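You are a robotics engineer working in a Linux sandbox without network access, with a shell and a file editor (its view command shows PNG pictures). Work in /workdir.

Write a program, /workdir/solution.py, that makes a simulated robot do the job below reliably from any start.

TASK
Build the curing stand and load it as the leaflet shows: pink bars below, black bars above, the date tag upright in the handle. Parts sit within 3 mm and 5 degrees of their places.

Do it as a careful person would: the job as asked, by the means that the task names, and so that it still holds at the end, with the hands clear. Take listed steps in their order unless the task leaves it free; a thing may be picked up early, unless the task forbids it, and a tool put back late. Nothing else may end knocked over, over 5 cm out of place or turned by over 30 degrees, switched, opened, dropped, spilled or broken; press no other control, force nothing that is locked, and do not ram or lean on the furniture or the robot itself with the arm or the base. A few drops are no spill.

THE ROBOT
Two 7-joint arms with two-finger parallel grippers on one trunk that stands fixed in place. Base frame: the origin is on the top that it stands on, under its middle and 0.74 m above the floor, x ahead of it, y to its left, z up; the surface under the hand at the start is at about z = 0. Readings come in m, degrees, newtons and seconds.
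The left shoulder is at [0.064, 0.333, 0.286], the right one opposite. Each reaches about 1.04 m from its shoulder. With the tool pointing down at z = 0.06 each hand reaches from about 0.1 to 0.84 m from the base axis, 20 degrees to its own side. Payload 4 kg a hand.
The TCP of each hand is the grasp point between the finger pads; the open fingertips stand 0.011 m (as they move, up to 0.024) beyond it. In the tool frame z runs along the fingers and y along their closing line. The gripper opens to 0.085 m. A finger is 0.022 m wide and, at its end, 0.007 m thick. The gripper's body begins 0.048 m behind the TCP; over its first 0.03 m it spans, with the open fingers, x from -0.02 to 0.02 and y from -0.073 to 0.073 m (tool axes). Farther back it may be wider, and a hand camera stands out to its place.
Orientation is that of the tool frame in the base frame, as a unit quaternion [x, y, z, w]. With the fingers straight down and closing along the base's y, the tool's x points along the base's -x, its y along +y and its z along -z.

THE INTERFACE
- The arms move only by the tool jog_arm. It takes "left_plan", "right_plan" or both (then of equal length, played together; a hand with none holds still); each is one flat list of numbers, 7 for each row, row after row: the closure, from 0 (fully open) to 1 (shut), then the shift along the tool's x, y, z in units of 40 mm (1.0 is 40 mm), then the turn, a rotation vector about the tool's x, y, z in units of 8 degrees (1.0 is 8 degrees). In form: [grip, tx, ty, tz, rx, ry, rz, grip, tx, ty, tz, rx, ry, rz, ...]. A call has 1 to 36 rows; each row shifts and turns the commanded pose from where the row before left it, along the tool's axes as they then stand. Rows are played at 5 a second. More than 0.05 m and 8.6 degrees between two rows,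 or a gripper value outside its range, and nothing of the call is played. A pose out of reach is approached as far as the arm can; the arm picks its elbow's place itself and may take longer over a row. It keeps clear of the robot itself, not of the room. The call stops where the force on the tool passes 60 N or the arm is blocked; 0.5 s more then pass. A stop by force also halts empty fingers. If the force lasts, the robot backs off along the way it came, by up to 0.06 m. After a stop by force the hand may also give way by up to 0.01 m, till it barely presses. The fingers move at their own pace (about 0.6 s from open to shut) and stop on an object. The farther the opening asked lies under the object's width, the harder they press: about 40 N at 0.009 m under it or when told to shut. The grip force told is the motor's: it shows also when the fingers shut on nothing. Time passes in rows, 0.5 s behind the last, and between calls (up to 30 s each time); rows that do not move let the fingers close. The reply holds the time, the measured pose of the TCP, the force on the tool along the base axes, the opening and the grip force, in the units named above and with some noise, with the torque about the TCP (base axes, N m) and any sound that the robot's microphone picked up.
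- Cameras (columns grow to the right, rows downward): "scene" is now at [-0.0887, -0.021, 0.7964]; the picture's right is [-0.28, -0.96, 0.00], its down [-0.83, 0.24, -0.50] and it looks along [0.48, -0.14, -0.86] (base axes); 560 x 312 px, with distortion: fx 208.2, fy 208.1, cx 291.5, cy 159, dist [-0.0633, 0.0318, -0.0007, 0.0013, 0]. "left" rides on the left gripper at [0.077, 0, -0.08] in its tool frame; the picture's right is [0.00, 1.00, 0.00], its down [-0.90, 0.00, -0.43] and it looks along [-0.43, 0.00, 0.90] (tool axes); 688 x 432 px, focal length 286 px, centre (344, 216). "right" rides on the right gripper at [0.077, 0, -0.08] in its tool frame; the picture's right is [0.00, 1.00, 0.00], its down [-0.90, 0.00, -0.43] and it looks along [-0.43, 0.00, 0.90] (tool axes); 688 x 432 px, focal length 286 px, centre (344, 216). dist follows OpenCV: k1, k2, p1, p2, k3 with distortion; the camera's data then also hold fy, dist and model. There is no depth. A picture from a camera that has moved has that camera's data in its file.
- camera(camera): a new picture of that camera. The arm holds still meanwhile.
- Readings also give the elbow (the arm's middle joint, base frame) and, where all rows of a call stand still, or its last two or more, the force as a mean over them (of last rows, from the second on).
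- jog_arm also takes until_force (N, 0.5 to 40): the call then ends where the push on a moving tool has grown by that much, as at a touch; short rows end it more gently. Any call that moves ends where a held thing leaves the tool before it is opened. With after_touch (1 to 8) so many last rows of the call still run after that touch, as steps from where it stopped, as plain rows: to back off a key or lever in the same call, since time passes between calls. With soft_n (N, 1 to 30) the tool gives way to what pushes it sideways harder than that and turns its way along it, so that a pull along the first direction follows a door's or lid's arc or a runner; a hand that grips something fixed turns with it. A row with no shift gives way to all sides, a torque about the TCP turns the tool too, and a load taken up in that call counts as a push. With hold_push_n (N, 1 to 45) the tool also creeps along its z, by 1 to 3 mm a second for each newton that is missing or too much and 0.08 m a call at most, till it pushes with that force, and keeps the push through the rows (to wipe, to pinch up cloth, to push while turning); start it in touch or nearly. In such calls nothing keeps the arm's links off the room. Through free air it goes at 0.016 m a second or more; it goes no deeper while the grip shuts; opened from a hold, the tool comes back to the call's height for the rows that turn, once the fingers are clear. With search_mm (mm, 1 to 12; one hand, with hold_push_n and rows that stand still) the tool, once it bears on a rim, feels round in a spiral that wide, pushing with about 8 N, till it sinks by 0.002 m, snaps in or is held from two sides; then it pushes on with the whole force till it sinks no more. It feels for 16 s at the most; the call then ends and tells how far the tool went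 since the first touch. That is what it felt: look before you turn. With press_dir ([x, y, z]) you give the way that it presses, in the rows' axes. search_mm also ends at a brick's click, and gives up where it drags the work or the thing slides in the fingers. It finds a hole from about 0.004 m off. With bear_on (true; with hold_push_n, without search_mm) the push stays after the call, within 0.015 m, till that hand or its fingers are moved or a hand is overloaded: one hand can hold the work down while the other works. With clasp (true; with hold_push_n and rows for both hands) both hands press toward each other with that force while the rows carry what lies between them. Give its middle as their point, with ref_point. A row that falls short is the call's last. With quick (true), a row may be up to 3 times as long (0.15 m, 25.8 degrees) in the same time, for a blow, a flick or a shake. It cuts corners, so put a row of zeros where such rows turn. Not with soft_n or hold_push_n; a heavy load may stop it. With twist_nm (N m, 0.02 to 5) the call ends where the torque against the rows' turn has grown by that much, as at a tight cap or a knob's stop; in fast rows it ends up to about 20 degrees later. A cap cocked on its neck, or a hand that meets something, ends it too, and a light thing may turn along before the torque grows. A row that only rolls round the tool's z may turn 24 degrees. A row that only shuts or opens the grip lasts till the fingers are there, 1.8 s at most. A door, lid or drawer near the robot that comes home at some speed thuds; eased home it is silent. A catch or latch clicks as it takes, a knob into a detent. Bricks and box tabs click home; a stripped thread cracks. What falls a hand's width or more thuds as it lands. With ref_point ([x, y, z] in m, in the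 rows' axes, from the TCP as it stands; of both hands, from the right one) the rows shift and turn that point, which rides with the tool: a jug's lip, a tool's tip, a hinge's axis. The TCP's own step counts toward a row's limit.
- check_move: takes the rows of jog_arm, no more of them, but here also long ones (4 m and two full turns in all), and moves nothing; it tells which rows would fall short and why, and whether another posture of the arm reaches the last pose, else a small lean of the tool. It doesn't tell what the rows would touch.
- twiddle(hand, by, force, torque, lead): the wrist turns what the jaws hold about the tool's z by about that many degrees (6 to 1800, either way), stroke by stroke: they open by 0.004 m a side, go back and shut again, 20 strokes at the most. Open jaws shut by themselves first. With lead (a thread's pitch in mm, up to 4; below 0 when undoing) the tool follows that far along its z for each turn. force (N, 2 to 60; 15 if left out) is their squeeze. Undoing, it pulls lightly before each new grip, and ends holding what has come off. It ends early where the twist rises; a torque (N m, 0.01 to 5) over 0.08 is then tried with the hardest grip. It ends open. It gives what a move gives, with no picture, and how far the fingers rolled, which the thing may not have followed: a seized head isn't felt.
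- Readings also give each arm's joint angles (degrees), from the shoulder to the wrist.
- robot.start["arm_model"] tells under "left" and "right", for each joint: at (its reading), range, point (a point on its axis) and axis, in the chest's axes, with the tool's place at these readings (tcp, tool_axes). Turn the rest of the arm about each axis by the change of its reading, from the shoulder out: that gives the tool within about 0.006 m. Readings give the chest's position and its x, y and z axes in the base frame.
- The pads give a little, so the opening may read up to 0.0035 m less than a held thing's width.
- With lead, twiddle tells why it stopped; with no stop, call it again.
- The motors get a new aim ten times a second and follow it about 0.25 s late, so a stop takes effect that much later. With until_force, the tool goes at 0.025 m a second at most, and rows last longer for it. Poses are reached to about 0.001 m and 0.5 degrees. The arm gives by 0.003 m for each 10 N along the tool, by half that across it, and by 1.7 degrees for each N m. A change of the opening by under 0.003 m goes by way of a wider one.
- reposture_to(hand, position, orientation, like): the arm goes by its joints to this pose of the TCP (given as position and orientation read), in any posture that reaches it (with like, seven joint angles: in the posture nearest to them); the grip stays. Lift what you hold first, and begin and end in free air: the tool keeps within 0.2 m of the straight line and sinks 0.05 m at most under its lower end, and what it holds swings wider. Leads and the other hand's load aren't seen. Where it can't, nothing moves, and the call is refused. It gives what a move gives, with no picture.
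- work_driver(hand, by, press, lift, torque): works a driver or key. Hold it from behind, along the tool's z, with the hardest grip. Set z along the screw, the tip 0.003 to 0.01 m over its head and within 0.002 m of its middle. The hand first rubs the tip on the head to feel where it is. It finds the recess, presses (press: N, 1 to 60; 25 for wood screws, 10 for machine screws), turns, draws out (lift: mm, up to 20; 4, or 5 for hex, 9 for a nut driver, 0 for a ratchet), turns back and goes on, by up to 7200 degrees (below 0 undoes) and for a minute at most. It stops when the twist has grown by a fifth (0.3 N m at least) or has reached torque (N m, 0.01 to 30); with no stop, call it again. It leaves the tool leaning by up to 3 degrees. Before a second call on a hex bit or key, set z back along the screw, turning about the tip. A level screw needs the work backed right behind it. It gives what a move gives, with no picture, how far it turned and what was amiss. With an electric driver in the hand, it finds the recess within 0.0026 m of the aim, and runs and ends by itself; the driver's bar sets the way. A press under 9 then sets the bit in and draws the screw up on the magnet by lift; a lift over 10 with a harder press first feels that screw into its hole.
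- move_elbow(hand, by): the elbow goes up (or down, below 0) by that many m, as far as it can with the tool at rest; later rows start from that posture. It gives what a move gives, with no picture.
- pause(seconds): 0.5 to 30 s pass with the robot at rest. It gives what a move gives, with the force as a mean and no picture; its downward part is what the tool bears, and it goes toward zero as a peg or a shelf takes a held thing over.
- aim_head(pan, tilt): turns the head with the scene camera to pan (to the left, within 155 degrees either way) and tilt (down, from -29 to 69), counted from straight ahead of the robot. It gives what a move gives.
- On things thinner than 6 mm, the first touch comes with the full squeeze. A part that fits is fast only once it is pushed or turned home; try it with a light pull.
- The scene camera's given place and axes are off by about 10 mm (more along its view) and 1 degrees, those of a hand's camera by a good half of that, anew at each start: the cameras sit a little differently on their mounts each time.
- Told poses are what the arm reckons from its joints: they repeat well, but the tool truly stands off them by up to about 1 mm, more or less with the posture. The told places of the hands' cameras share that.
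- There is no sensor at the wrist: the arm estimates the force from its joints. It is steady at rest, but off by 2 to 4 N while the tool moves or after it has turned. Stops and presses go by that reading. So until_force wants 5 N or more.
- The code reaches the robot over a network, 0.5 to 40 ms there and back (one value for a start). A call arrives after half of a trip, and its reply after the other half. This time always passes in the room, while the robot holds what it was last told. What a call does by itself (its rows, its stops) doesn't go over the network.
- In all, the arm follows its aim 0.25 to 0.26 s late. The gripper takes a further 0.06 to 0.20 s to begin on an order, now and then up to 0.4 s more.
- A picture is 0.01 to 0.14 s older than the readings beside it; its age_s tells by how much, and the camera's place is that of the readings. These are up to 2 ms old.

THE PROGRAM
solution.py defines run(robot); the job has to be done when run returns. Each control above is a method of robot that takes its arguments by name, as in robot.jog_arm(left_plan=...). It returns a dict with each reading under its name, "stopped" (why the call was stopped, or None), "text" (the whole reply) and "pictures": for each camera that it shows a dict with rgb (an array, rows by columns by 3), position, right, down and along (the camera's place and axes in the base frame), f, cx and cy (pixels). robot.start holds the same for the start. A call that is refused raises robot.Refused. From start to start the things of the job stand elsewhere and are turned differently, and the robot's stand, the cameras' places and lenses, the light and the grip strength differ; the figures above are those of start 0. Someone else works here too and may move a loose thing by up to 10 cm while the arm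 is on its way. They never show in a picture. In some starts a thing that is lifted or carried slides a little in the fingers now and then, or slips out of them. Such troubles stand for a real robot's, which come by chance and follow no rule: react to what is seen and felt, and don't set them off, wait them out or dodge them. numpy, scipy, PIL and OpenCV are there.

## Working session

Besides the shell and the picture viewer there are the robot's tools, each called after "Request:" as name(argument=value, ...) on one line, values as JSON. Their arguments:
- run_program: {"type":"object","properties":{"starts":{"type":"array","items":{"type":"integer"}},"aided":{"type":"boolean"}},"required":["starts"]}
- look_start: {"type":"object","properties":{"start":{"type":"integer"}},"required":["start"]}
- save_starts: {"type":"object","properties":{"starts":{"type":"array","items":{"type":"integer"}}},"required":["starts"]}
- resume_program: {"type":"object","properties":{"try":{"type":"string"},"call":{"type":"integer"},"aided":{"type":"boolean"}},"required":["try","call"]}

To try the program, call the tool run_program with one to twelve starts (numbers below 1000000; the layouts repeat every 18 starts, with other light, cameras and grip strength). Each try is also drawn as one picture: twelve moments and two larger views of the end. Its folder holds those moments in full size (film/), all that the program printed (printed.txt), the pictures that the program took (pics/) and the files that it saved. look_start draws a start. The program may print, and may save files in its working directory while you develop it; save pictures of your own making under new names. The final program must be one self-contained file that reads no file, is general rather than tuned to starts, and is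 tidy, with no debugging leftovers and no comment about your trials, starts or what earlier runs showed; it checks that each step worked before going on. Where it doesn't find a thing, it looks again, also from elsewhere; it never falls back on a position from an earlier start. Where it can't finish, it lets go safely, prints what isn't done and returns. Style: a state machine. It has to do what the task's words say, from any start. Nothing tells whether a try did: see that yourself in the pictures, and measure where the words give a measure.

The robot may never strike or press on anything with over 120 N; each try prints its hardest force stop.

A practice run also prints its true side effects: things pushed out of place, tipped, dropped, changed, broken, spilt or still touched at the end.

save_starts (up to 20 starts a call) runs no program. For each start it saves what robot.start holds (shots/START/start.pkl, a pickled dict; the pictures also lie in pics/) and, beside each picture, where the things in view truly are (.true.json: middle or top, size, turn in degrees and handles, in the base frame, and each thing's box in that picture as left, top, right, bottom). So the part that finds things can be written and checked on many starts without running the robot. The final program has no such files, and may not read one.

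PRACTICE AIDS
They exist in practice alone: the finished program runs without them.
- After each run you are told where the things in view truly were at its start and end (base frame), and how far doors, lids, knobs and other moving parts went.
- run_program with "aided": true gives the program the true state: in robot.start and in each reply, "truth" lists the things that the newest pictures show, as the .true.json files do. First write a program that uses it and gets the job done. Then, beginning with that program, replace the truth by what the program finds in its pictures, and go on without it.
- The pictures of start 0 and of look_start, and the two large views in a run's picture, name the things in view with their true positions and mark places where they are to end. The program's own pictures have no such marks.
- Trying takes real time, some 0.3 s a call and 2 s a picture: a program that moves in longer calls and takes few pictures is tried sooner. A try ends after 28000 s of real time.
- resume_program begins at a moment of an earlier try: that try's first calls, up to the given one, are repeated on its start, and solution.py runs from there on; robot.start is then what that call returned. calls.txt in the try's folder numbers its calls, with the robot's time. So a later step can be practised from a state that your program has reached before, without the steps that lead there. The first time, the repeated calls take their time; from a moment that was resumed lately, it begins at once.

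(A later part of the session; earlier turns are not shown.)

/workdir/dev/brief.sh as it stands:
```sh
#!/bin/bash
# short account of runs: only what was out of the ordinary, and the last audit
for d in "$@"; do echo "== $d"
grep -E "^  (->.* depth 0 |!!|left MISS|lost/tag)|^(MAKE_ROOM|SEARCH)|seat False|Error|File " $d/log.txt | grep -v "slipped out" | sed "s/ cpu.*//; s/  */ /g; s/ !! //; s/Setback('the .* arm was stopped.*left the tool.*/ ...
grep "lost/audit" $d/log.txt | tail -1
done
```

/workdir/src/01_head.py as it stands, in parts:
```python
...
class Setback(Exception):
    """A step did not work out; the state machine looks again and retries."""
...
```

Request:
run_program(starts=[0,1,2,3,5,7], aided=true)

```text
start 0: the program ran to its end; ended at 1968 s after 758 calls; force stops 0; side effects: none; picture: runs/025_start0/film.png
truly, at the start (base frame, m): upper deck middle [0.232, -0.13, 0.035], turned -90.0 degrees; post middle [0.272, 0.085, 0.077], turned -90.0 degrees; post middle [0.272, 0.15, 0.077], turned -90.0 degrees; post middle [0.272, -0.345, 0.077], turned -90.0 degrees; post middle [0.272, -0.41, 0.077], turned -90.0 degrees; rose soap middle [0.356, 0.377, 0.042], turned -85.0 degrees; rose soap middle [0.111, -0.183, 0.042], turned 64.0 degrees; rose soap middle [0.334, 0.206, 0.051], turned 42.0 degrees; rose soap middle [0.505, -0.6, 0.014], turned 40.0 degrees; charcoal soap middle [0.193, -0.504, 0.051], turned -36.0 degrees; charcoal soap middle [0.424, 0.219, 0.051], turned 164.0 degrees; charcoal soap middle [0.348, -0.338, 0.051], turned -130.0 degrees; charcoal soap middle [0.226, 0.227, 0.051], turned -5.0 degrees; date tag middle [0.199, -0.377, 0.036], turned -90.0 degrees; leaflet middle [0.582,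 -0.13, 0.133], turned -90.0 degrees; lower deck middle [0.392, -0.13, 0.021], turned -90.0 degrees
truly, at the end (base frame, m): upper deck middle [0.232, -0.13, 0.035], turned -90.0 degrees; post middle [0.477, 0.046, 0.009], turned -180.0 degrees; post middle [0.435, 0.005, 0.083], turned -150.0 degrees; post middle [0.439, -0.296, 0.023], turned -58.0 degrees; post middle [0.349, 0.005, 0.083], turned -90.0 degrees; rose soap middle [0.392, -0.175, 0.069], turned 0.0 degrees; rose soap middle [0.392, -0.225, 0.069], turned -180.0 degrees; rose soap middle [0.393, -0.036, 0.069], turned 180.0 degrees; rose soap middle [0.392, -0.084, 0.069], turned -180.0 degrees; charcoal soap middle [0.193, -0.504, 0.051], turned -36.0 degrees; charcoal soap middle [0.424, 0.219, 0.051], turned 164.0 degrees; charcoal soap middle [0.348, -0.338, 0.051], turned -131.0 degrees; charcoal soap middle [0.226, 0.227, 0.051], turned -5.0 degrees; date tag middle [0.2, -0.377, 0.036], turned -90.0 degrees; slat middle [0.097, -0.915, 0.009], turned -92.0 degrees; washcloth middle [0.256, -1.004, 0.02], its own corners [[0.263, -1.007, 0.003], [0.31, -1.108, 0.003], [0.157, -0.981, 0.003], [0.3, -0.862, 0.004]], 32% lying open
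align: the pink bar has slid too far in the fingers
carry: the right arm was stopped: stopped in row 22 (right hand): the held thing left the tool; the commanded pose is now the measured one
align: the pink bar has slid too far in the fingers
grasp: the fingers did not get hold of the post
grasp: the fingers did not get hold of the post
grasp: the fingers did not get hold of the post
grasp: the fingers did not get hold of the post
grasp: the fingers did not get hold of the post
grasp: the fingers did not get hold of the post
a post is nowhere to be seen
not in place: 2 x post, 1 x upper deck, 4 x black bar, 1 x date tag

start 1: the program ran to its end; ended at 2164 s after 888 calls; force stops 0; side effects: cs bar5 was dropped, not set down; cs bar7 was dropped, not set down; cs bar6 was dropped, not set down; cs bar4 was dropped, not set down; picture: runs/025_start1/film.png
truly, at the start (base frame, m): upper deck middle [0.221, 0.223, 0.035], turned 86.0 degrees; post middle [0.322, 0.185, 0.077], turned -90.0 degrees; post middle [0.322, 0.25, 0.077], turned -90.0 degrees; post middle [0.322, -0.245, 0.077], turned -90.0 degrees; post middle [0.322, -0.31, 0.077], turned -90.0 degrees; rose soap middle [0.437, 0.175, 0.051], turned 0.0 degrees; rose soap middle [0.17, -0.072, 0.042], turned 56.0 degrees; rose soap middle [0.404, 0.434, 0.042], turned -151.0 degrees; rose soap middle [0.577, -0.331, 0.014], turned 71.0 degrees; charcoal soap middle [0.162, -0.249, 0.042], turned -133.0 degrees; charcoal soap middle [0.578, 0.284, 0.014], turned 58.0 degrees; charcoal soap middle [0.299, -0.399, 0.051], turned 87.0 degrees; charcoal soap middle [0.356, 0.304, 0.051], turned 8.0 degrees; date tag middle [0.25, -0.277, 0.036], turned -90.0 degrees; lower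 deck middle [0.442, -0.03, 0.021], turned -90.0 degrees; leaflet middle [0.632, -0.03, 0.133], turned -90.0 degrees
truly, at the end (base frame, m): upper deck middle [0.443, -0.03, 0.159], turned -90.0 degrees; post middle [0.399, 0.105, 0.083], turned 46.0 degrees; post middle [0.485, -0.165, 0.083], turned 120.0 degrees; post middle [0.4, -0.165, 0.083], turned -165.0 degrees; rose soap middle [0.443, -0.075, 0.069], turned 0.0 degrees; rose soap middle [0.442, 0.015, 0.069], turned -180.0 degrees; rose soap middle [0.443, 0.066, 0.069], turned -180.0 degrees; rose soap middle [0.442, -0.125, 0.069], turned -180.0 degrees; charcoal soap middle [0.172, -0.344, 0.018], turned 169.0 degrees; charcoal soap middle [0.444, -0.125, 0.181], turned 180.0 degrees; charcoal soap middle [0.546, -0.115, 0.037], turned -178.0 degrees; charcoal soap middle [0.443, 0.065, 0.181], turned 0.0 degrees; date tag middle [0.372, -0.081, 0.026], turned 0.0 degrees; slat middle [0.147, -0.815, 0.009], turned -92.0 degrees; washcloth middle [0.306, -0.903, 0.02], its own corners [[0.314, -0.907, 0.003], [0.36, -1.008, 0.003], [0.207, -0.881, 0.003], [0.35, -0.762, 0.004]], 32% lying open
check: the post is not where it was put
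approach: the black bar is not where it was
grasp: the fingers met something on their way to the black bar
found no way to take a black bar to its place
not in place: 2 x black bar, 1 x date tag

start 2: the program ran to its end; ended at 2747 s after 1294 calls; force stops 0; side effects: cs bar1 was dropped, not set down; cs bar2 was dropped, not set down; cs bar4 was dropped, not set down; picture: runs/025_start2/film.png
truly, at the start (base frame, m): upper deck middle [0.237, 0.059, 0.035], turned -79.0 degrees; post middle [0.322, 0.285, 0.077], turned -90.0 degrees; post middle [0.322, 0.35, 0.077], turned -90.0 degrees; post middle [0.322, -0.145, 0.077], turned -90.0 degrees; post middle [0.322, -0.21, 0.077], turned -90.0 degrees; rose soap middle [0.623, 0.438, 0.042], turned -142.0 degrees; rose soap middle [0.358, -0.367, 0.049], turned -114.0 degrees; rose soap middle [0.345, 0.551, 0.014], turned -171.0 degrees; rose soap middle [0.445, -0.125, 0.051], turned 29.0 degrees; charcoal soap middle [0.164, -0.281, 0.042], turned -134.0 degrees; charcoal soap middle [0.469, 0.415, 0.051], turned 20.0 degrees; charcoal soap middle [0.375, -0.431, 0.042], turned -180.0 degrees; charcoal soap middle [0.233, 0.35, 0.051], turned 14.0 degrees; date tag middle [0.25, -0.177, 0.036], turned -90.0 degrees; leaflet middle [0.632, 0.07, 0.133], turned -90.0 degrees; lower deck middle [0.442, 0.07, 0.021], turned -90.0 degrees
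truly, at the end (base frame, m): upper deck middle [0.443, 0.07, 0.159], turned -90.0 degrees; post middle [0.399, 0.205, 0.083], turned 87.0 degrees; post middle [0.399, -0.065, 0.083], turned 78.0 degrees; post middle [0.485, -0.065, 0.083], turned 60.0 degrees; post middle [0.485, 0.206, 0.083], turned 47.0 degrees; rose soap middle [0.443, 0.165, 0.069], turned 180.0 degrees; rose soap middle [0.443, 0.025, 0.069], turned 0.0 degrees; rose soap middle [0.442, 0.115, 0.069], turned 0.0 degrees; rose soap middle [0.443, -0.025, 0.069], turned 0.0 degrees; charcoal soap middle [0.443, 0.025, 0.181], turned 0.0 degrees; charcoal soap middle [0.444, 0.165, 0.181], turned 0.0 degrees; charcoal soap middle [0.443, -0.025, 0.181], turned 180.0 degrees; charcoal soap middle [0.444, 0.115, 0.181], turned 0.0 degrees; date tag middle [0.442, 0.071, 0.196], turned 180.0 degrees; washcloth middle [0.306, -0.803, 0.02], its own corners [[0.313, -0.807, 0.003], [0.36, -0.908, 0.003], [0.207, -0.781, 0.003], [0.35, -0.662, 0.004]], 32% lying open; slat middle [0.147, -0.715, 0.009], turned -92.0 degrees
check: the post is not where it was put
check: the post is not where it was put
approach: the date tag is not where it was
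grasp: the fingers did not get hold of the date tag
grasp: the fingers did not get hold of the date tag
grasp: the fingers did not get hold of the date tag
carry: the left arm was stopped: stopped in row 12 (left hand): the held thing left the tool; the commanded pose is now the measured one
grasp: the fingers did not get hold of the date tag
grasp: the fingers did not get hold of the date tag
grasp: the fingers did not get hold of the date tag
grasp: the fingers did not get hold of the date tag
carry: the left arm was stopped: stopped in row 8 (left hand): the held thing left the tool; the commanded pose is now the measured one
grasp: the fingers did not get hold of the date tag
grasp: the fingers did not get hold of the date tag
done

start 3: the program ran to its end; ended at 1591 s after 825 calls; force stops 0; side effects: none; picture: runs/025_start3/film.png
truly, at the start (base frame, m): upper deck middle [0.209, 0.079, 0.035], turned -138.0 degrees; post middle [0.322, 0.285, 0.077], turned -90.0 degrees; post middle [0.322, 0.35, 0.077], turned -90.0 degrees; post middle [0.322, -0.145, 0.077], turned -90.0 degrees; post middle [0.322, -0.21, 0.077], turned -90.0 degrees; rose soap middle [0.367, 0.295, 0.051], turned -95.0 degrees; rose soap middle [0.231, -0.269, 0.051], turned 13.0 degrees; rose soap middle [0.413, 0.432, 0.051], turned -42.0 degrees; rose soap middle [0.408, -0.179, 0.051], turned 58.0 degrees; charcoal soap middle [0.586, -0.193, 0.014], turned -78.0 degrees; charcoal soap middle [0.24, 0.38, 0.051], turned 178.0 degrees; charcoal soap middle [0.332, -0.32, 0.051], turned 1.0 degrees; charcoal soap middle [0.332, 0.478, 0.051], turned 101.0 degrees; date tag middle [0.25, -0.177, 0.036], turned -90.0 degrees; lower deck middle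 [0.442, 0.07, 0.021], turned -90.0 degrees; curing stand board middle [0.367, 0.07, 0.014], turned -90.0 degrees
truly, at the end (base frame, m): upper deck middle [0.442, 0.071, 0.159], turned -90.0 degrees; post middle [0.485, 0.205, 0.083], turned -150.0 degrees; post middle [0.399, 0.205, 0.083], turned 180.0 degrees; post middle [0.399, -0.065, 0.083], turned -159.0 degrees; post middle [0.485, -0.065, 0.083], turned -30.0 degrees; rose soap middle [0.442, -0.025, 0.069], turned 0.0 degrees; rose soap middle [0.442, 0.165, 0.069], turned 0.0 degrees; rose soap middle [0.442, 0.115, 0.069], turned 0.0 degrees; rose soap middle [0.443, 0.026, 0.069], turned 0.0 degrees; charcoal soap middle [0.442, 0.116, 0.181], turned 0.0 degrees; charcoal soap middle [0.443, -0.024, 0.181], turned 0.0 degrees; charcoal soap middle [0.442, 0.026, 0.181], turned 179.0 degrees; charcoal soap middle [0.443, 0.166, 0.181], turned 180.0 degrees; date tag middle [0.442, 0.071, 0.196], turned -180.0 degrees; washcloth middle [0.306, -0.803, 0.02], its own corners [[0.313, -0.807, 0.003], [0.36, -0.908, 0.003], [0.207, -0.781, 0.003], [0.35, -0.662, 0.004]], 32% lying open; slat middle [0.147, -0.715, 0.009], turned -92.0 degrees
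grasp: the fingers did not get hold of the date tag
done

start 5: the program ran to its end; ended at 812 s after 403 calls; force stops 0; side effects: none; picture: runs/025_start5/film.png
truly, at the start (base frame, m): upper deck middle [0.228, 0.005, 0.035], turned 85.0 degrees; post middle [0.272, 0.235, 0.077], turned -90.0 degrees; post middle [0.272, 0.3, 0.077], turned -90.0 degrees; post middle [0.272, -0.195, 0.077], turned -90.0 degrees; post middle [0.272, -0.26, 0.077], turned -90.0 degrees; rose soap middle [0.363, 0.39, 0.051], turned -108.0 degrees; rose soap middle [0.24, -0.46, 0.014], turned -41.0 degrees; rose soap middle [0.361, 0.245, 0.051], turned 58.0 degrees; rose soap middle [0.097, -0.228, 0.042], turned 149.0 degrees; charcoal soap middle [0.342, -0.22, 0.051], turned 86.0 degrees; charcoal soap middle [0.253, 0.401, 0.051], turned -63.0 degrees; charcoal soap middle [0.434, -0.37, 0.051], turned 9.0 degrees; charcoal soap middle [0.43, 0.543, 0.042], turned 95.0 degrees; date tag middle [0.2, -0.227, 0.036], turned -90.0 degrees; lower deck middle [0.392, 0.02, 0.021], turned -90.0 degrees; leaflet middle [0.584, 0.02, 0.133], turned -90.0 degrees
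truly, at the end (base frame, m): upper deck middle [0.228, 0.005, 0.035], turned 85.0 degrees; post middle [0.349, 0.155, 0.083], turned -45.0 degrees; post middle [0.435, -0.115, 0.083], turned 170.0 degrees; post middle [0.476, -0.013, 0.009], turned -180.0 degrees; post middle [0.349, -0.115, 0.083], turned -90.0 degrees; rose soap middle [0.392, 0.065, 0.069], turned 180.0 degrees; rose soap middle [0.393, -0.075, 0.069], turned -180.0 degrees; rose soap middle [0.392, -0.025, 0.069], turned -180.0 degrees; rose soap middle [0.393, 0.115, 0.069], turned 180.0 degrees; charcoal soap middle [0.342, -0.22, 0.051], turned 86.0 degrees; charcoal soap middle [0.253, 0.401, 0.051], turned -63.0 degrees; charcoal soap middle [0.434, -0.37, 0.051], turned 9.0 degrees; charcoal soap middle [0.43, 0.544, 0.042], turned 95.0 degrees; date tag middle [0.2, -0.227, 0.036], turned -90.0 degrees; washcloth middle [0.256, -0.854, 0.02], its own corners [[0.263, -0.857, 0.003], [0.31, -0.958, 0.003], [0.157, -0.831, 0.003], [0.3, -0.712, 0.004]], 32% lying open; slat middle [0.097, -0.765, 0.009], turned -92.0 degrees
grasp: the fingers did not get hold of the post
grasp: the fingers did not get hold of the post
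check: the post is not where it was put
found no way to take a post to its place
not in place: 1 x post, 1 x upper deck, 4 x black bar, 1 x date tag

start 7: the program ran to its end; ended at 2026 s after 807 calls; force stops 0; side effects: none; picture: runs/025_start7/film.png
truly, at the start (base frame, m): upper deck middle [0.24, 0.046, 0.035], turned -90.0 degrees; post middle [0.322, 0.235, 0.077], turned -90.0 degrees; post middle [0.322, 0.3, 0.077], turned -90.0 degrees; post middle [0.322, -0.195, 0.077], turned -90.0 degrees; post middle [0.322, -0.26, 0.077], turned -90.0 degrees; rose soap middle [0.538, 0.523, 0.042], turned 67.0 degrees; rose soap middle [0.318, -0.339, 0.051], turned 95.0 degrees; rose soap middle [0.238, 0.225, 0.051], turned 179.0 degrees; rose soap middle [0.481, -0.266, 0.051], turned 107.0 degrees; charcoal soap middle [0.159, -0.258, 0.014], turned -77.0 degrees; charcoal soap middle [0.261, 0.348, 0.051], turned -34.0 degrees; charcoal soap middle [0.462, -0.392, 0.051], turned -46.0 degrees; charcoal soap middle [0.446, 0.251, 0.051], turned -21.0 degrees; date tag middle [0.25, -0.227, 0.036], turned -90.0 degrees; lower deck middle [0.442, 0.02, 0.021], turned -90.0 degrees; leaflet middle [0.632, 0.02, 0.133], turned -90.0 degrees
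truly, at the end (base frame, m): upper deck middle [0.24, 0.046, 0.035], turned -90.0 degrees; post middle [0.463, 0.209, 0.018], turned -83.0 degrees; post middle [0.523, 0.145, 0.016], turned 179.0 degrees; post middle [0.46, -0.153, 0.018], turned 86.0 degrees; post middle [0.485, 0.155, 0.083], turned 159.0 degrees; rose soap middle [0.442, -0.025, 0.069], turned 0.0 degrees; rose soap middle [0.443, -0.074, 0.069], turned 180.0 degrees; rose soap middle [0.442, 0.065, 0.069], turned -179.0 degrees; rose soap middle [0.441, 0.115, 0.069], turned -180.0 degrees; charcoal soap middle [0.159, -0.258, 0.014], turned -77.0 degrees; charcoal soap middle [0.261, 0.348, 0.051], turned -34.0 degrees; charcoal soap middle [0.462, -0.392, 0.051], turned -46.0 degrees; charcoal soap middle [0.463, 0.36, 0.051], turned 0.0 degrees; date tag middle [0.247, -0.251, 0.035], turned -90.0 degrees; slat middle [0.147, -0.765, 0.009], turned -92.0 degrees; washcloth middle [0.306, -0.853, 0.02], its own corners [[0.313, -0.857, 0.003], [0.36, -0.958, 0.003], [0.207, -0.831, 0.003], [0.35, -0.712, 0.004]], 32% lying open
grasp: the fingers did not get hold of the post
grasp: the fingers did not get hold of the post
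grasp: the fingers did not get hold of the post
grasp: the fingers did not get hold of the post
grasp: the fingers did not get hold of the post
grasp: the fingers did not get hold of the post
grasp: the fingers did not get hold of the post
found no way to take a post to its place
not in place: 3 x post, 1 x upper deck, 4 x black bar, 1 x date tag
```

```bash
cd /workdir; dev/brief.sh runs/025_start{0,5,7} | sed 's/ | suspect [a-z ]* #[0-9]* None//g; s/ | suspect [a-z ]* #[0-9]* \[[^]]*\] | found/ | F/g; s/Setback(.the fingers did not get hold of the/NOHOLD/' | cut -c1-260
```

```text
== runs/025_start0

DROP pink bar at [362 -100 190] #101 | S#103 | F pink bar 0.73 [285 -160 55] up [-0.65 0.75 0.08]
 -> pink bar 6 right cost 6.3 lean 75 width 75 depth 0 from [505.38 -599.73 14.01] to [472.33 -610.09 41.5 ]
DROP pink bar at [491 -615 173] #127 | S#129 | found pink bar 0.83 [495 -586 18] up [0 1 -0.07]
 -> pink bar 6 right cost 6.6 lean 75 width 75 depth 0 from [494.9 -585.67 18.02] to [472.33 -610.09 41.5 ]
Setback('the pink bar has slid too far in the fingers')
SLIP | S#152 | found pink bar 0.75 [407 -487 23] up [0 1 0.01]
 -> pink bar 6 right cost 5.9 lean 60 width 75 depth 0 from [407.23 -486.71 22.98] to [472.33 -610.09 41.5 ]
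 -> pink bar 12 right cost 8.0 lean 75 width 75 depth 0 from [285.38 -159.84 54.87] to [412.34 -470.09 50.5 ]
Setback('the pink bar has slid too far in the fingers')
 -> pink bar 12 right cost 4.6 lean 45 width 75 depth 0 from [392.1 -489.12 23.09] to [412.41 109.91 50.5 ]
DROP post at [416 18 237] #291 | S#293 | F post 0.64 [468 45 19] up [0.03 1 -0.01]
DROP post at [415 -279 246] #364 | S#366 | F post 0.69 [442 -296 30] up [0.07 0.98 -0.21]
held post False #387 [0 0 0 0 0 0]
NOHOLD post') | S#390 | F post 0.63 [469 46 19] up [0.12 0.99 -0.02]
NOHOLD post') | S#413 | suspect post #419 [268 -193 52] | S#425 | S#434
NOHOLD post') | S#455 | suspect post #462 [277 -187 57] | S#468 | S#477 | F post 0.70 [439 -297 27] up [0.04 0.99 -0.16]
NOHOLD post') | S#505 | S#512 | F post 0.69 [440 -295 25] up [0.99 -0.06 -0.11] | S#526
NOHOLD post') | S#547 | S#555 | S#564 | S#574 | suspect post #580 [461 -139 41] | S#589 | S#597 | S#607 | S#613 | S#621 | F post 0.70 [440 -296 25] up [0.97 0.21 -0.11]
NOHOLD post') | S#647 | suspect post #654 [277 -143 57] | S#660 | S#669 | S#678 | S#684 | S#692 | S#702 | S#709 | S#717 | S#726 | suspect post #732 [266 -150 58] | S#738 | S#746
  lost/audit pi0.7/0.3 pi0.8/0.5 pi0.9/0.7 pi0.9/0.8
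== runs/025_start5

 -> pink bar 3 right cost 4.1 lean 45 width 75 depth 0 from [240.45 -460.13 13.74] to [412.07 260.17 50.5 ]
DROP post at [501 -38 248] #179 | S#181 | S#187 | F post 0.67 [476 -13 10] up [0.02 1 0.01]
DROP post at [333 176 239] #211 | S#213 | suspect post #219 [248 -55 55] | S#226 | F post 0.77 [419 463 9] up [0.68 -0.73 -0 ]
DROP post at [329 215 224] #252 | S#254 | F post 0.74 [356 234 19] up [1 -0.06 0 ]
NOHOLD post') | S#326 | F post 0.76 [420 463 9] up [0.11 0.99 0 ]
NOHOLD post') | S#349 | F post 0.76 [421 466 9] up [0.98 0.21 -0 ] |  left MISS
Setback('the post is not where it was put') | S#395 | found post 0.72 [349 155 83] up [0 -0 1]
MAKE_ROOM (#402)
  lost/audit pi0.9/0.8 pi0.2/0.3 pi0.4/1.1 pi0.3/0.4
== runs/025_start7

DROP pink bar at [442 -24 186] #50 | S#52 | F pink bar 0.62 [528 -56 66] up [-0.41 -0.3 0.86]
DROP pink bar at [397 -34 205] #74 | S#76 | found pink bar 0.71 [388 -28 75] up [0.01 0 1 ]
DROP pink bar at [515 234 214] #117 | S#119 | found pink bar 0.76 [615 273 16] up [0 1 0.02]
 -> pink bar 3 left cost 9.8 lean 120 width 75 depth 0 from [614.88 273.05 16.07] to [440.85 380.25 23 ]
 -> pink bar 3 left cost 3.6 lean 75 width 75 depth 0 from [440.91 381.49 23.1 ] to [460.85 380.29 50.5 ]
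DROP post at [418 190 221] #257 | S#259 | F post 0.67 [463 204 20] up [0.05 1 -0 ]
DROP post at [485 156 248] #282 | S#284 | F post 0.65 [522 144 17] up [0.12 0.99 -0.04]
DROP post at [404 -155 221] #307 | S#309 | F post 0.69 [455 -180 20] up [1 -0.03 0 ]
DROP post at [409 -196 221] #333 | S#335 | F post 0.67 [468 -346 20] up [-0.38 0.92 0 ] | F post 0.65 [459 -156 20] up [0.04 1 -0 ]
NOHOLD post') | S#390 | F post 0.65 [459 -156 20] up [0.99 0.12 -0 ]
NOHOLD post') | S#416 | F post 0.63 [459 -155 20] up [-0.12 0.99 -0 ]
NOHOLD post') | S#439 | S#445 | S#453
MAKE_ROOM (#463)
 -> black bar 4 left cost 0.0 lean 0 width 28 depth 0 from [445.68 250.69 50.84] to [460.88 360.29 50.5 ]
DROP black bar at [445 252 242] #473 | S#475 | found black bar 0.76 [446 251 51] up [-0.01 0 1 ] | suspect post #481 [247 154 46] | S#488 | S#497
MAKE_ROOM (#506)
 -> black bar 4 left cost 0.2 lean 0 width 28 depth 0 from [446.38 251.49 51.22] to [460.88 360.29 50.5 ] | S#527 | S#534 | S#542
NOHOLD post') | S#561 | F post 0.70 [462 212 19] up [0.19 0.98 0.01] | suspect post #573 [238 94 31] | S#581 | suspect post #591 [508 111 33] | S#598 | suspect post #607 [470 -144 66]
NOHOLD post') | S#624 | F post 0.71 [462 210 20] up [0.03 1 0 ] | S#638 | S#647
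NOHOLD post') | S#667 | suspect post #675 [260 110 55] | S#682 | S#690 | F post 0.62 [459 -154 20] up [1 -0.07 -0.01] | suspect post #706 [479 210 20]
NOHOLD post') | S#726 | suspect post #733 [270 118 67] | S#739 | S#747
MAKE_ROOM (#757)
held date tag True #765 [-6.7 -0 3.7 0.1 -10.2 -0.1]
DROP date tag at [257 -227 212] #767 | S#769 | suspect date tag #775 [252 -0 37] | S#782 | F date tag 0.62 [247 -251 36] up [0.01 -0.13 -0.99] | S#796
MAKE_ROOM (#806)
  lost/audit pi0.8/0.7 pi1.1/1.0 pi0.6/0.9 pi0.5/0.7
```

```bash
cd /workdir; cat > dev/b2.sh <<'E'
#!/bin/bash
/workdir/dev/brief.sh "$@" | sed 's/ | suspect [a-z ]* #[0-9]* None//g; s/ | suspect [a-z ]* #[0-9]* \[[^]]*\] | found/ | F/g; s/Setback(.the fingers did not get hold of the/NOHOLD/; s/ cost [0-9.]* lean/ L/; s/ width / w/; s/ depth 0//; s/\(\[[-0-9. ]*\)\]/\1]/; s/\([0-9][0-9]\)\.[0-9]*/\1/g; s/ up \[/ u[/g' | cut -c1-230 | grep -v '^$'
E
chmod +x dev/b2.sh; dev/b2.sh runs/025_start1 | tail -16;  dev/b2.sh runs/025_start2 | grep -v "pink\|black" | tail -34; dev/b2.sh runs/025_start3 | grep "post\|tag\|deck"
```

```text
DROP black bar at [455 -128 278] #430 | S#432 | S#438 | S#447
DROP black bar at [426 173 255] #466 | S#468 | found black bar 0.82 [398 242 51] u[0 0.01 1 ] | S#474 | S#483 | S#515 | S#522 | S#530
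DROP black bar at [210 -231 247] #549 | S#551 | found black bar 0.59 [172 -345 16] u[0.04 1 -0.01] | suspect black bar #558 [63 -64 166] | S#562 | S#574
 -> black bar 13 left L 90 w75 from [578 284 13] to [281 -30 23 ]
DROP black bar at [346 133 235] #593 | S#595 | S#603 | S#611 | found black bar 0.59 [385 169 24] u[0.01 1 0.02]
 -> black bar 13 left L 120 w75 from [385 168 24 ] to [441 230 23 ]
Setback('the black bar is not where it was') | S#624 | S#631 | S#641 | F black bar 0.73 [385 168 27] u[0.02 0.99 0.1 ]
 -> black bar 13 left L 120 w75 from [385 167 26] to [441 230 23 ] | S#677 | suspect black bar #684 [521 -38 69] | S#691 | S#699
 -> black bar 13 right L 45 w75 from [441 230 22] to [261 29 50 ]
Setback('the fingers met something on their way to the black bar') | S#718 | S#724 | S#732 | found black bar 0.72 [472 271 23] u[0.01 1 -0 ]
 -> black bar 13 right L 60 w75 from [472 271 22] to [461 -269 50 ] | S#764 | S#771 | S#779 | S#813 | S#819 | suspect black bar #827 [538 -119 38] | S#834
MAKE_ROOM (#843)
 -> date tag 1 right L 45 w50 from [249 -277 35] to [461 210 11 ]
DROP date tag at [363 -70 279] #854 | S#856 | F date tag 0.73 [371 -81 27] u[-0.62 0.78 -0.01] | S#868 | S#877
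MAKE_ROOM (#887)
  lost/audit up1.0/0.2
Setback('the post is not where it was put') | S#439 | found post 0.70 [322 351 77] u[-0 0 1]
held post True #477 [8.3 0.1 -3.3 -0 -1.4 0.1]
held post True #481 [-8.2 -0.2 4.8 0 1.5 -0.1]
Setback('the post is not where it was put') | S#495 | found post 0.70 [321 350 77] u[-0 0.01 1 ]
DROP upper deck at [302 42 237] #544 | S#546 | found upper deck 0.82 [238 53 22] u[-0 0 1]
DROP date tag at [308 43 241] #740 | S#742 | F date tag 0.72 [322 67 12] u[0.02 1 -0.04]
 -> date tag 1 left L 135 w50 from [322 67 11] to [421 450 11 ]
Setback('the date tag is not where it was') | S#758 | F date tag 0.70 [322 67 12] u[0.01 1 0 ]
 -> date tag 1 left L 135 w50 from [322 67 12] to [421 450 11 ]
held date tag True #779 [-6.2 -0 -5.4 0 12 -0 ]
DROP date tag at [430 442 206] #781 | S#783 | F date tag 0.75 [410 429 12] u[-0 1 -0.02]
NOHOLD date tag') | S#806 | suspect date tag #813 [451 239 21] | S#820 | F date tag 0.74 [409 428 12] u[-0 1 -0]
NOHOLD date tag') | S#845 | suspect date tag #852 [449 245 32] | S#859 | F date tag 0.75 [411 428 12] u[-0 1 0]
NOHOLD date tag') | S#884 | suspect date tag #891 [446 244 31] | S#898 | suspect date tag #906 [409 429 25] | S#912 | F date tag 0.76 [410 427 12] u[-0.01 1 -0 ]
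 seat False lost False
SLIP | S#974 | F date tag 0.74 [280 -41 12] u[0.01 1 0.01]
 -> date tag 1 left L 120 w50 from [279 -40 12] to [481 371 11 ]
NOHOLD date tag') | S#996 | F date tag 0.73 [279 -39 12] u[0.03 1 -0.03]
 -> date tag 1 left L 105 w50 from [278 -38 12] to [481 371 11 ]
NOHOLD date tag') | S#1018 | F date tag 0.75 [277 -35 12] u[0.01 1 -0.03]
 -> date tag 1 left L 90 w50 from [277 -34 12] to [481 371 11 ]
NOHOLD date tag') | S#1042 | F date tag 0.73 [277 -35 12] u[0.01 1 -0.04]
 -> date tag 1 left L 120 w50 from [277 -34 12] to [481 371 11 ]
NOHOLD date tag') | S#1064 | suspect date tag #1070 [288 -25 29] | S#1076 | S#1086 | S#1096 | suspect date tag #1103 [270 -33 30] | S#1109 | F date tag 0.81 [276 -30 12] u[0 1 -0]
 -> date tag 1 left L 105 w50 from [275 -30 12] to [481 371 11 ]
SLIP | S#1138 | F date tag 0.71 [270 71 12] u[0.03 1 -0.03]
 -> date tag 1 right L 120 w50 from [270 71 12] to [462 -228 11 ]
NOHOLD date tag') | S#1167 | F date tag 0.81 [269 76 12] u[0.01 1 0.01]
 -> date tag 1 left L 75 w50 from [268 75 11] to [481 371 11 ]
NOHOLD date tag') | S#1191 | F date tag 0.74 [268 78 12] u[0.01 1 -0.02]
 -> date tag 1 right L 105 w50 from [267 77 11] to [462 -228 11 ]
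 seat False lost False
 lost/tag top 1.6
  lost/audit da1.2/1.2 bl0.5/0.8 bl1.5/1.3 bl1.3/0.7 bl0.8/1.6
DROP post at [484 -63 248] #327 | S#329 | F post 0.62 [500 -104 19] u[0.98 -0.19 -0.01] |  left MISS | S#485 | F black bar 0.73 [442 27 184] u[0.08 -0.01 1 ]
DROP date tag at [286 4 178] #677 | S#679 | F date tag 0.82 [296 -70 12] u[-0 1 0.02]
 -> date tag 1 left L 90 w50 from [295 -70 12] to [482 369 11 ]
DROP date tag at [294 124 134] #701 | S#703 | F date tag 0.83 [295 14 12] u[-0.01 1 0.02]
 -> date tag 1 left L 135 w50 from [294 13 11] to [422 449 11 ]
NOHOLD date tag') | S#726 | F date tag 0.83 [297 11 12] u[0 1 0.02]
 -> date tag 1 left L 105 w50 from [297 11 11] to [482 369 11 ]
 lost/tag top -0.5
```

```bash
cd /workdir && wc -l src/*.py && ls dev runs && cat dev/build.sh && cat src/01_head.py
```

```text
  144 src/01_head.py
   59 src/02_hand.py
  159 src/03_view.py
  207 src/04_fit.py
  527 src/05_parts.py
  268 src/06_arm.py
  162 src/07_plan.py
  441 src/08_job.py
 1967 total
dev:
b2.sh
base.py
brief.sh
build.sh
cal0.py
cal7_cam.pkl
cal7_tool.pkl
dbg.py
e1.py
e2.py
e3.py
e4.py
e5.py
e6.py
e7.py
ed.py
h_desc.py
h_drop.py
h_miss.py
h_tag.py
log.py
mkresume.sh
mont.py
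mounts.pkl
off.py
rect0.py
resume.py
show.py
t_bias.py
t_cal.py
t_crop.py
t_det.py
t_diag.py
t_geo.py
t_hand.py
t_held.py
t_inset.py
t_loc.py
t_map.py
t_plan.py
t_site.py
t_tag.py
t_tum.py
t_x.py
tum.py
vis0.py

runs:
002_start1
003_start0
004_start7
005_start7
006_start0
006_start12
007_start10
007_start11
007_start15
007_start16
007_start2
007_start3
007_start7
007_start8
008_start7
009_start7
010_start7
011_start3
012_start0
013_start0
014_start0
015_start0
016_start0
017_start1
017_start10
017_start3
017_start7
018_start1
019_start7
020_start1
020_start10
020_start4
020_start5
021_start5
022_start18
022_start20
022_start21
022_start24
022_start25
022_start26
022_start27
022_start29
023_start21
023_start27
023_start30
023_start31
023_start32
023_start33
023_start34
023_start35
024_start12
024_start15
024_start4
024_start8
025_start0
025_start1
025_start2
025_start3
025_start5
025_start7
#!/bin/bash
cd /workdir
cat src/*.py > solution.py
for f in "$@"; do cat dev/$f.py >> solution.py; done
python3 -m py_compile solution.py
"""Build the soap curing stand and load it in the order of the leaflet.

Pink bars go into the lower deck, then the four posts, the upper deck, the black bars and
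last the date tag.  Parts are found and measured by fitting their edges to the pictures.
Lengths are in metres, angles in radians, poses are 4 x 4 matrices in the base frame.
"""
from collections import Counter
from dataclasses import dataclass, field, replace
from enum import Enum, auto
from functools import cached_property, lru_cache
from itertools import product

import cv2
import numpy as np
from numpy.linalg import inv, norm
from scipy.optimize import least_squares
from scipy.spatial.transform import Rotation

DEG = np.pi / 180
UP = np.array([0.0, 0.0, 1.0])

# The kit.  A deck's frame lies in the middle of its top face, with x across and y along it.
DECK_HALF = (0.058, 0.150)
LOWER_TOP, LOWER_THICK, UPPER_THICK = 0.033, 0.024, 0.012
POCKET_HALF, POCKET_DEPTH = (0.0387, 0.0151), 0.006
POCKETS = (-0.095, -0.045, 0.045, 0.095)
HOLE_RADIUS = 0.005
HOLES = tuple(product((0.043, -0.043), (0.135, -0.135)))
HANDLE_HALF, HANDLE_TOP = (0.0305, 0.007), 0.040
SLOT_HALF, SLOT_DEPTH = (0.0262, 0.0028), 0.012
BAR_HALF = np.array([0.0375, 0.014, 0.0415])
WAVE_LENGTH, WAVE_HEIGHT = 0.025, 0.0047
POST_RADIUS, POST_BODY, PEG_RADIUS, PEG_LENGTH = 0.009, 0.100, 0.0048, 0.016
TAG_HALF, STRIPE_FOOT = np.array([0.025, 0.002, 0.0225]), 0.018
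# Rounded edges make these parts look a little smaller than they are.
BAR_ROUNDING, TAG_ROUNDING = (0.0003, 0.0002, 0.0001), (0.0004, 0.0, 0.0)

# The board and what is around it, in the site frame: on the table, under the lower deck.
BOARD_MIDDLE, BOARD_HALF, BOARD_TOP = (-0.075, 0.0), (0.150, 0.425), 0.009
POST_RACKS, POST_RACK_HALF, RACK_TOP = ((-0.120, 0.2475), (-0.120, -0.2475)), (0.020, 0.055), 0.027
POST_PITCH = 0.065
TAG_RACK, TAG_RACK_HALF, TAG_RACK_FLOOR = (-0.192, -0.247), (0.012, 0.031), 0.013
TAG_RACK_TOP, CRADLE_TOP = 0.027, 0.021
TABLE_X, TABLE_Y = (-0.48, 0.29), (-0.60, 0.60)
LEAFLET_FOOT, LEAFLET_LEAN, LEAFLET_HALF_WIDTH, LEAFLET_TOP = 0.094, 0.132, 0.211, 0.265
ROBOT_COLUMNS = (((0.0, 0.0), (0.05, 0.05), 0, 0.14), ((-0.08, 0.0), (0.06, 0.06), 0, 1.0),
                 ((0.06, 0.33), (0.05, 0.05), 0, 0.36), ((0.06, -0.33), (0.05, 0.05), 0, 0.36))


class Setback(Exception):
    """A step did not work out; the state machine looks again and retries."""


# ------------------------------------------------------------------------------- geometry

def make_pose(axes=np.eye(3), origin=(0, 0, 0)):
    pose = np.eye(4)
    pose[:3, :3], pose[:3, 3] = axes, origin
    return pose


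def shift(x=0.0, y=0.0, z=0.0):
    return make_pose(origin=(x, y, z))


def turn(x=0.0, y=0.0, z=0.0):
    """The pose that turns by a rotation vector."""
    return make_pose(cv2.Rodrigues(np.array([x, y, z], float))[0])


def nudge(pose, step, axes=np.eye(3)):
    """Shift and turn a pose about its own origin; the six numbers count along `axes`."""
    return make_pose(turn(*(axes @ step[3:]))[:3, :3] @ pose[:3, :3], pose[:3, 3] + axes @ step[:3])


def step_between(start, end):
    """The shift and rotation vector, along the base axes, that lead from one pose to another."""
    rotation = Rotation.from_matrix(end[:3, :3] @ start[:3, :3].T).as_rotvec()
    return np.r_[end[:3, 3] - start[:3, 3], rotation]


def gap(first, second):
    """Distance and angle between two poses."""
    step = step_between(first, second)
    return norm(step[:3]), norm(step[3:])


def place(pose, points):
    """Points carried by a pose, or by each of a stack of poses."""
    return points @ np.swapaxes(pose[..., :3, :3], -1, -2) + pose[..., None, :3, 3]


def unit(vectors):
    return vectors / np.maximum(norm(vectors, axis=-1, keepdims=True), 1e-12)


def wrap(angle):
    return (angle + np.pi) % (2 * np.pi) - np.pi


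def heading(pose):
    """The direction of a pose's x axis, seen from above."""
    return np.arctan2(pose[1, 0], pose[0, 0])


def grid(*axes):
    return np.stack(np.meshgrid(*axes, indexing="ij"), -1).reshape(-1, len(axes))


def span(low, high, step):
    return np.linspace(low, high, int(np.ceil((high - low) / step - 1e-9)) + 1)


def box(low, high):
    """The eight corners of a box."""
    return grid(*zip(low, high))


def slab(middle, half, bottom, top):
    return box((middle[0] - half[0], middle[1] - half[1], bottom),
               (middle[0] + half[0], middle[1] + half[1], top))


def skin(corners, step):
    """Points all over the faces of a solid with eight corners, ordered as `box` gives them."""
    cube = corners.reshape(2, 2, 2, 3)
    counts = [int(np.ceil(norm(np.diff(cube, axis=k), axis=-1).max() / step)) + 1 for k in range(3)]
    shares = grid(*[np.linspace(0, 1, count) for count in counts])
    shares = shares[((shares == 0) | (shares == 1)).any(1)]
    weights = np.stack([1 - shares, shares], -1)
    return np.einsum("ni,nj,nk,ijkd->nd", weights[:, 0], weights[:, 1], weights[:, 2], cube)


def carry(pose, solids):
    return list(place(pose, solids.reshape(-1, 3)).reshape(-1, 8, 3))


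def overlap(points, solids):
    """The share of the points that lie inside one of the boxes."""
    corners = np.array(solids)
    local = (points - corners[:, :1]) @ inv(corners[:, (4, 2, 1)] - corners[:, :1])
    return (np.abs(local - 0.5) < 0.5).all(-1).any(0).mean()
```

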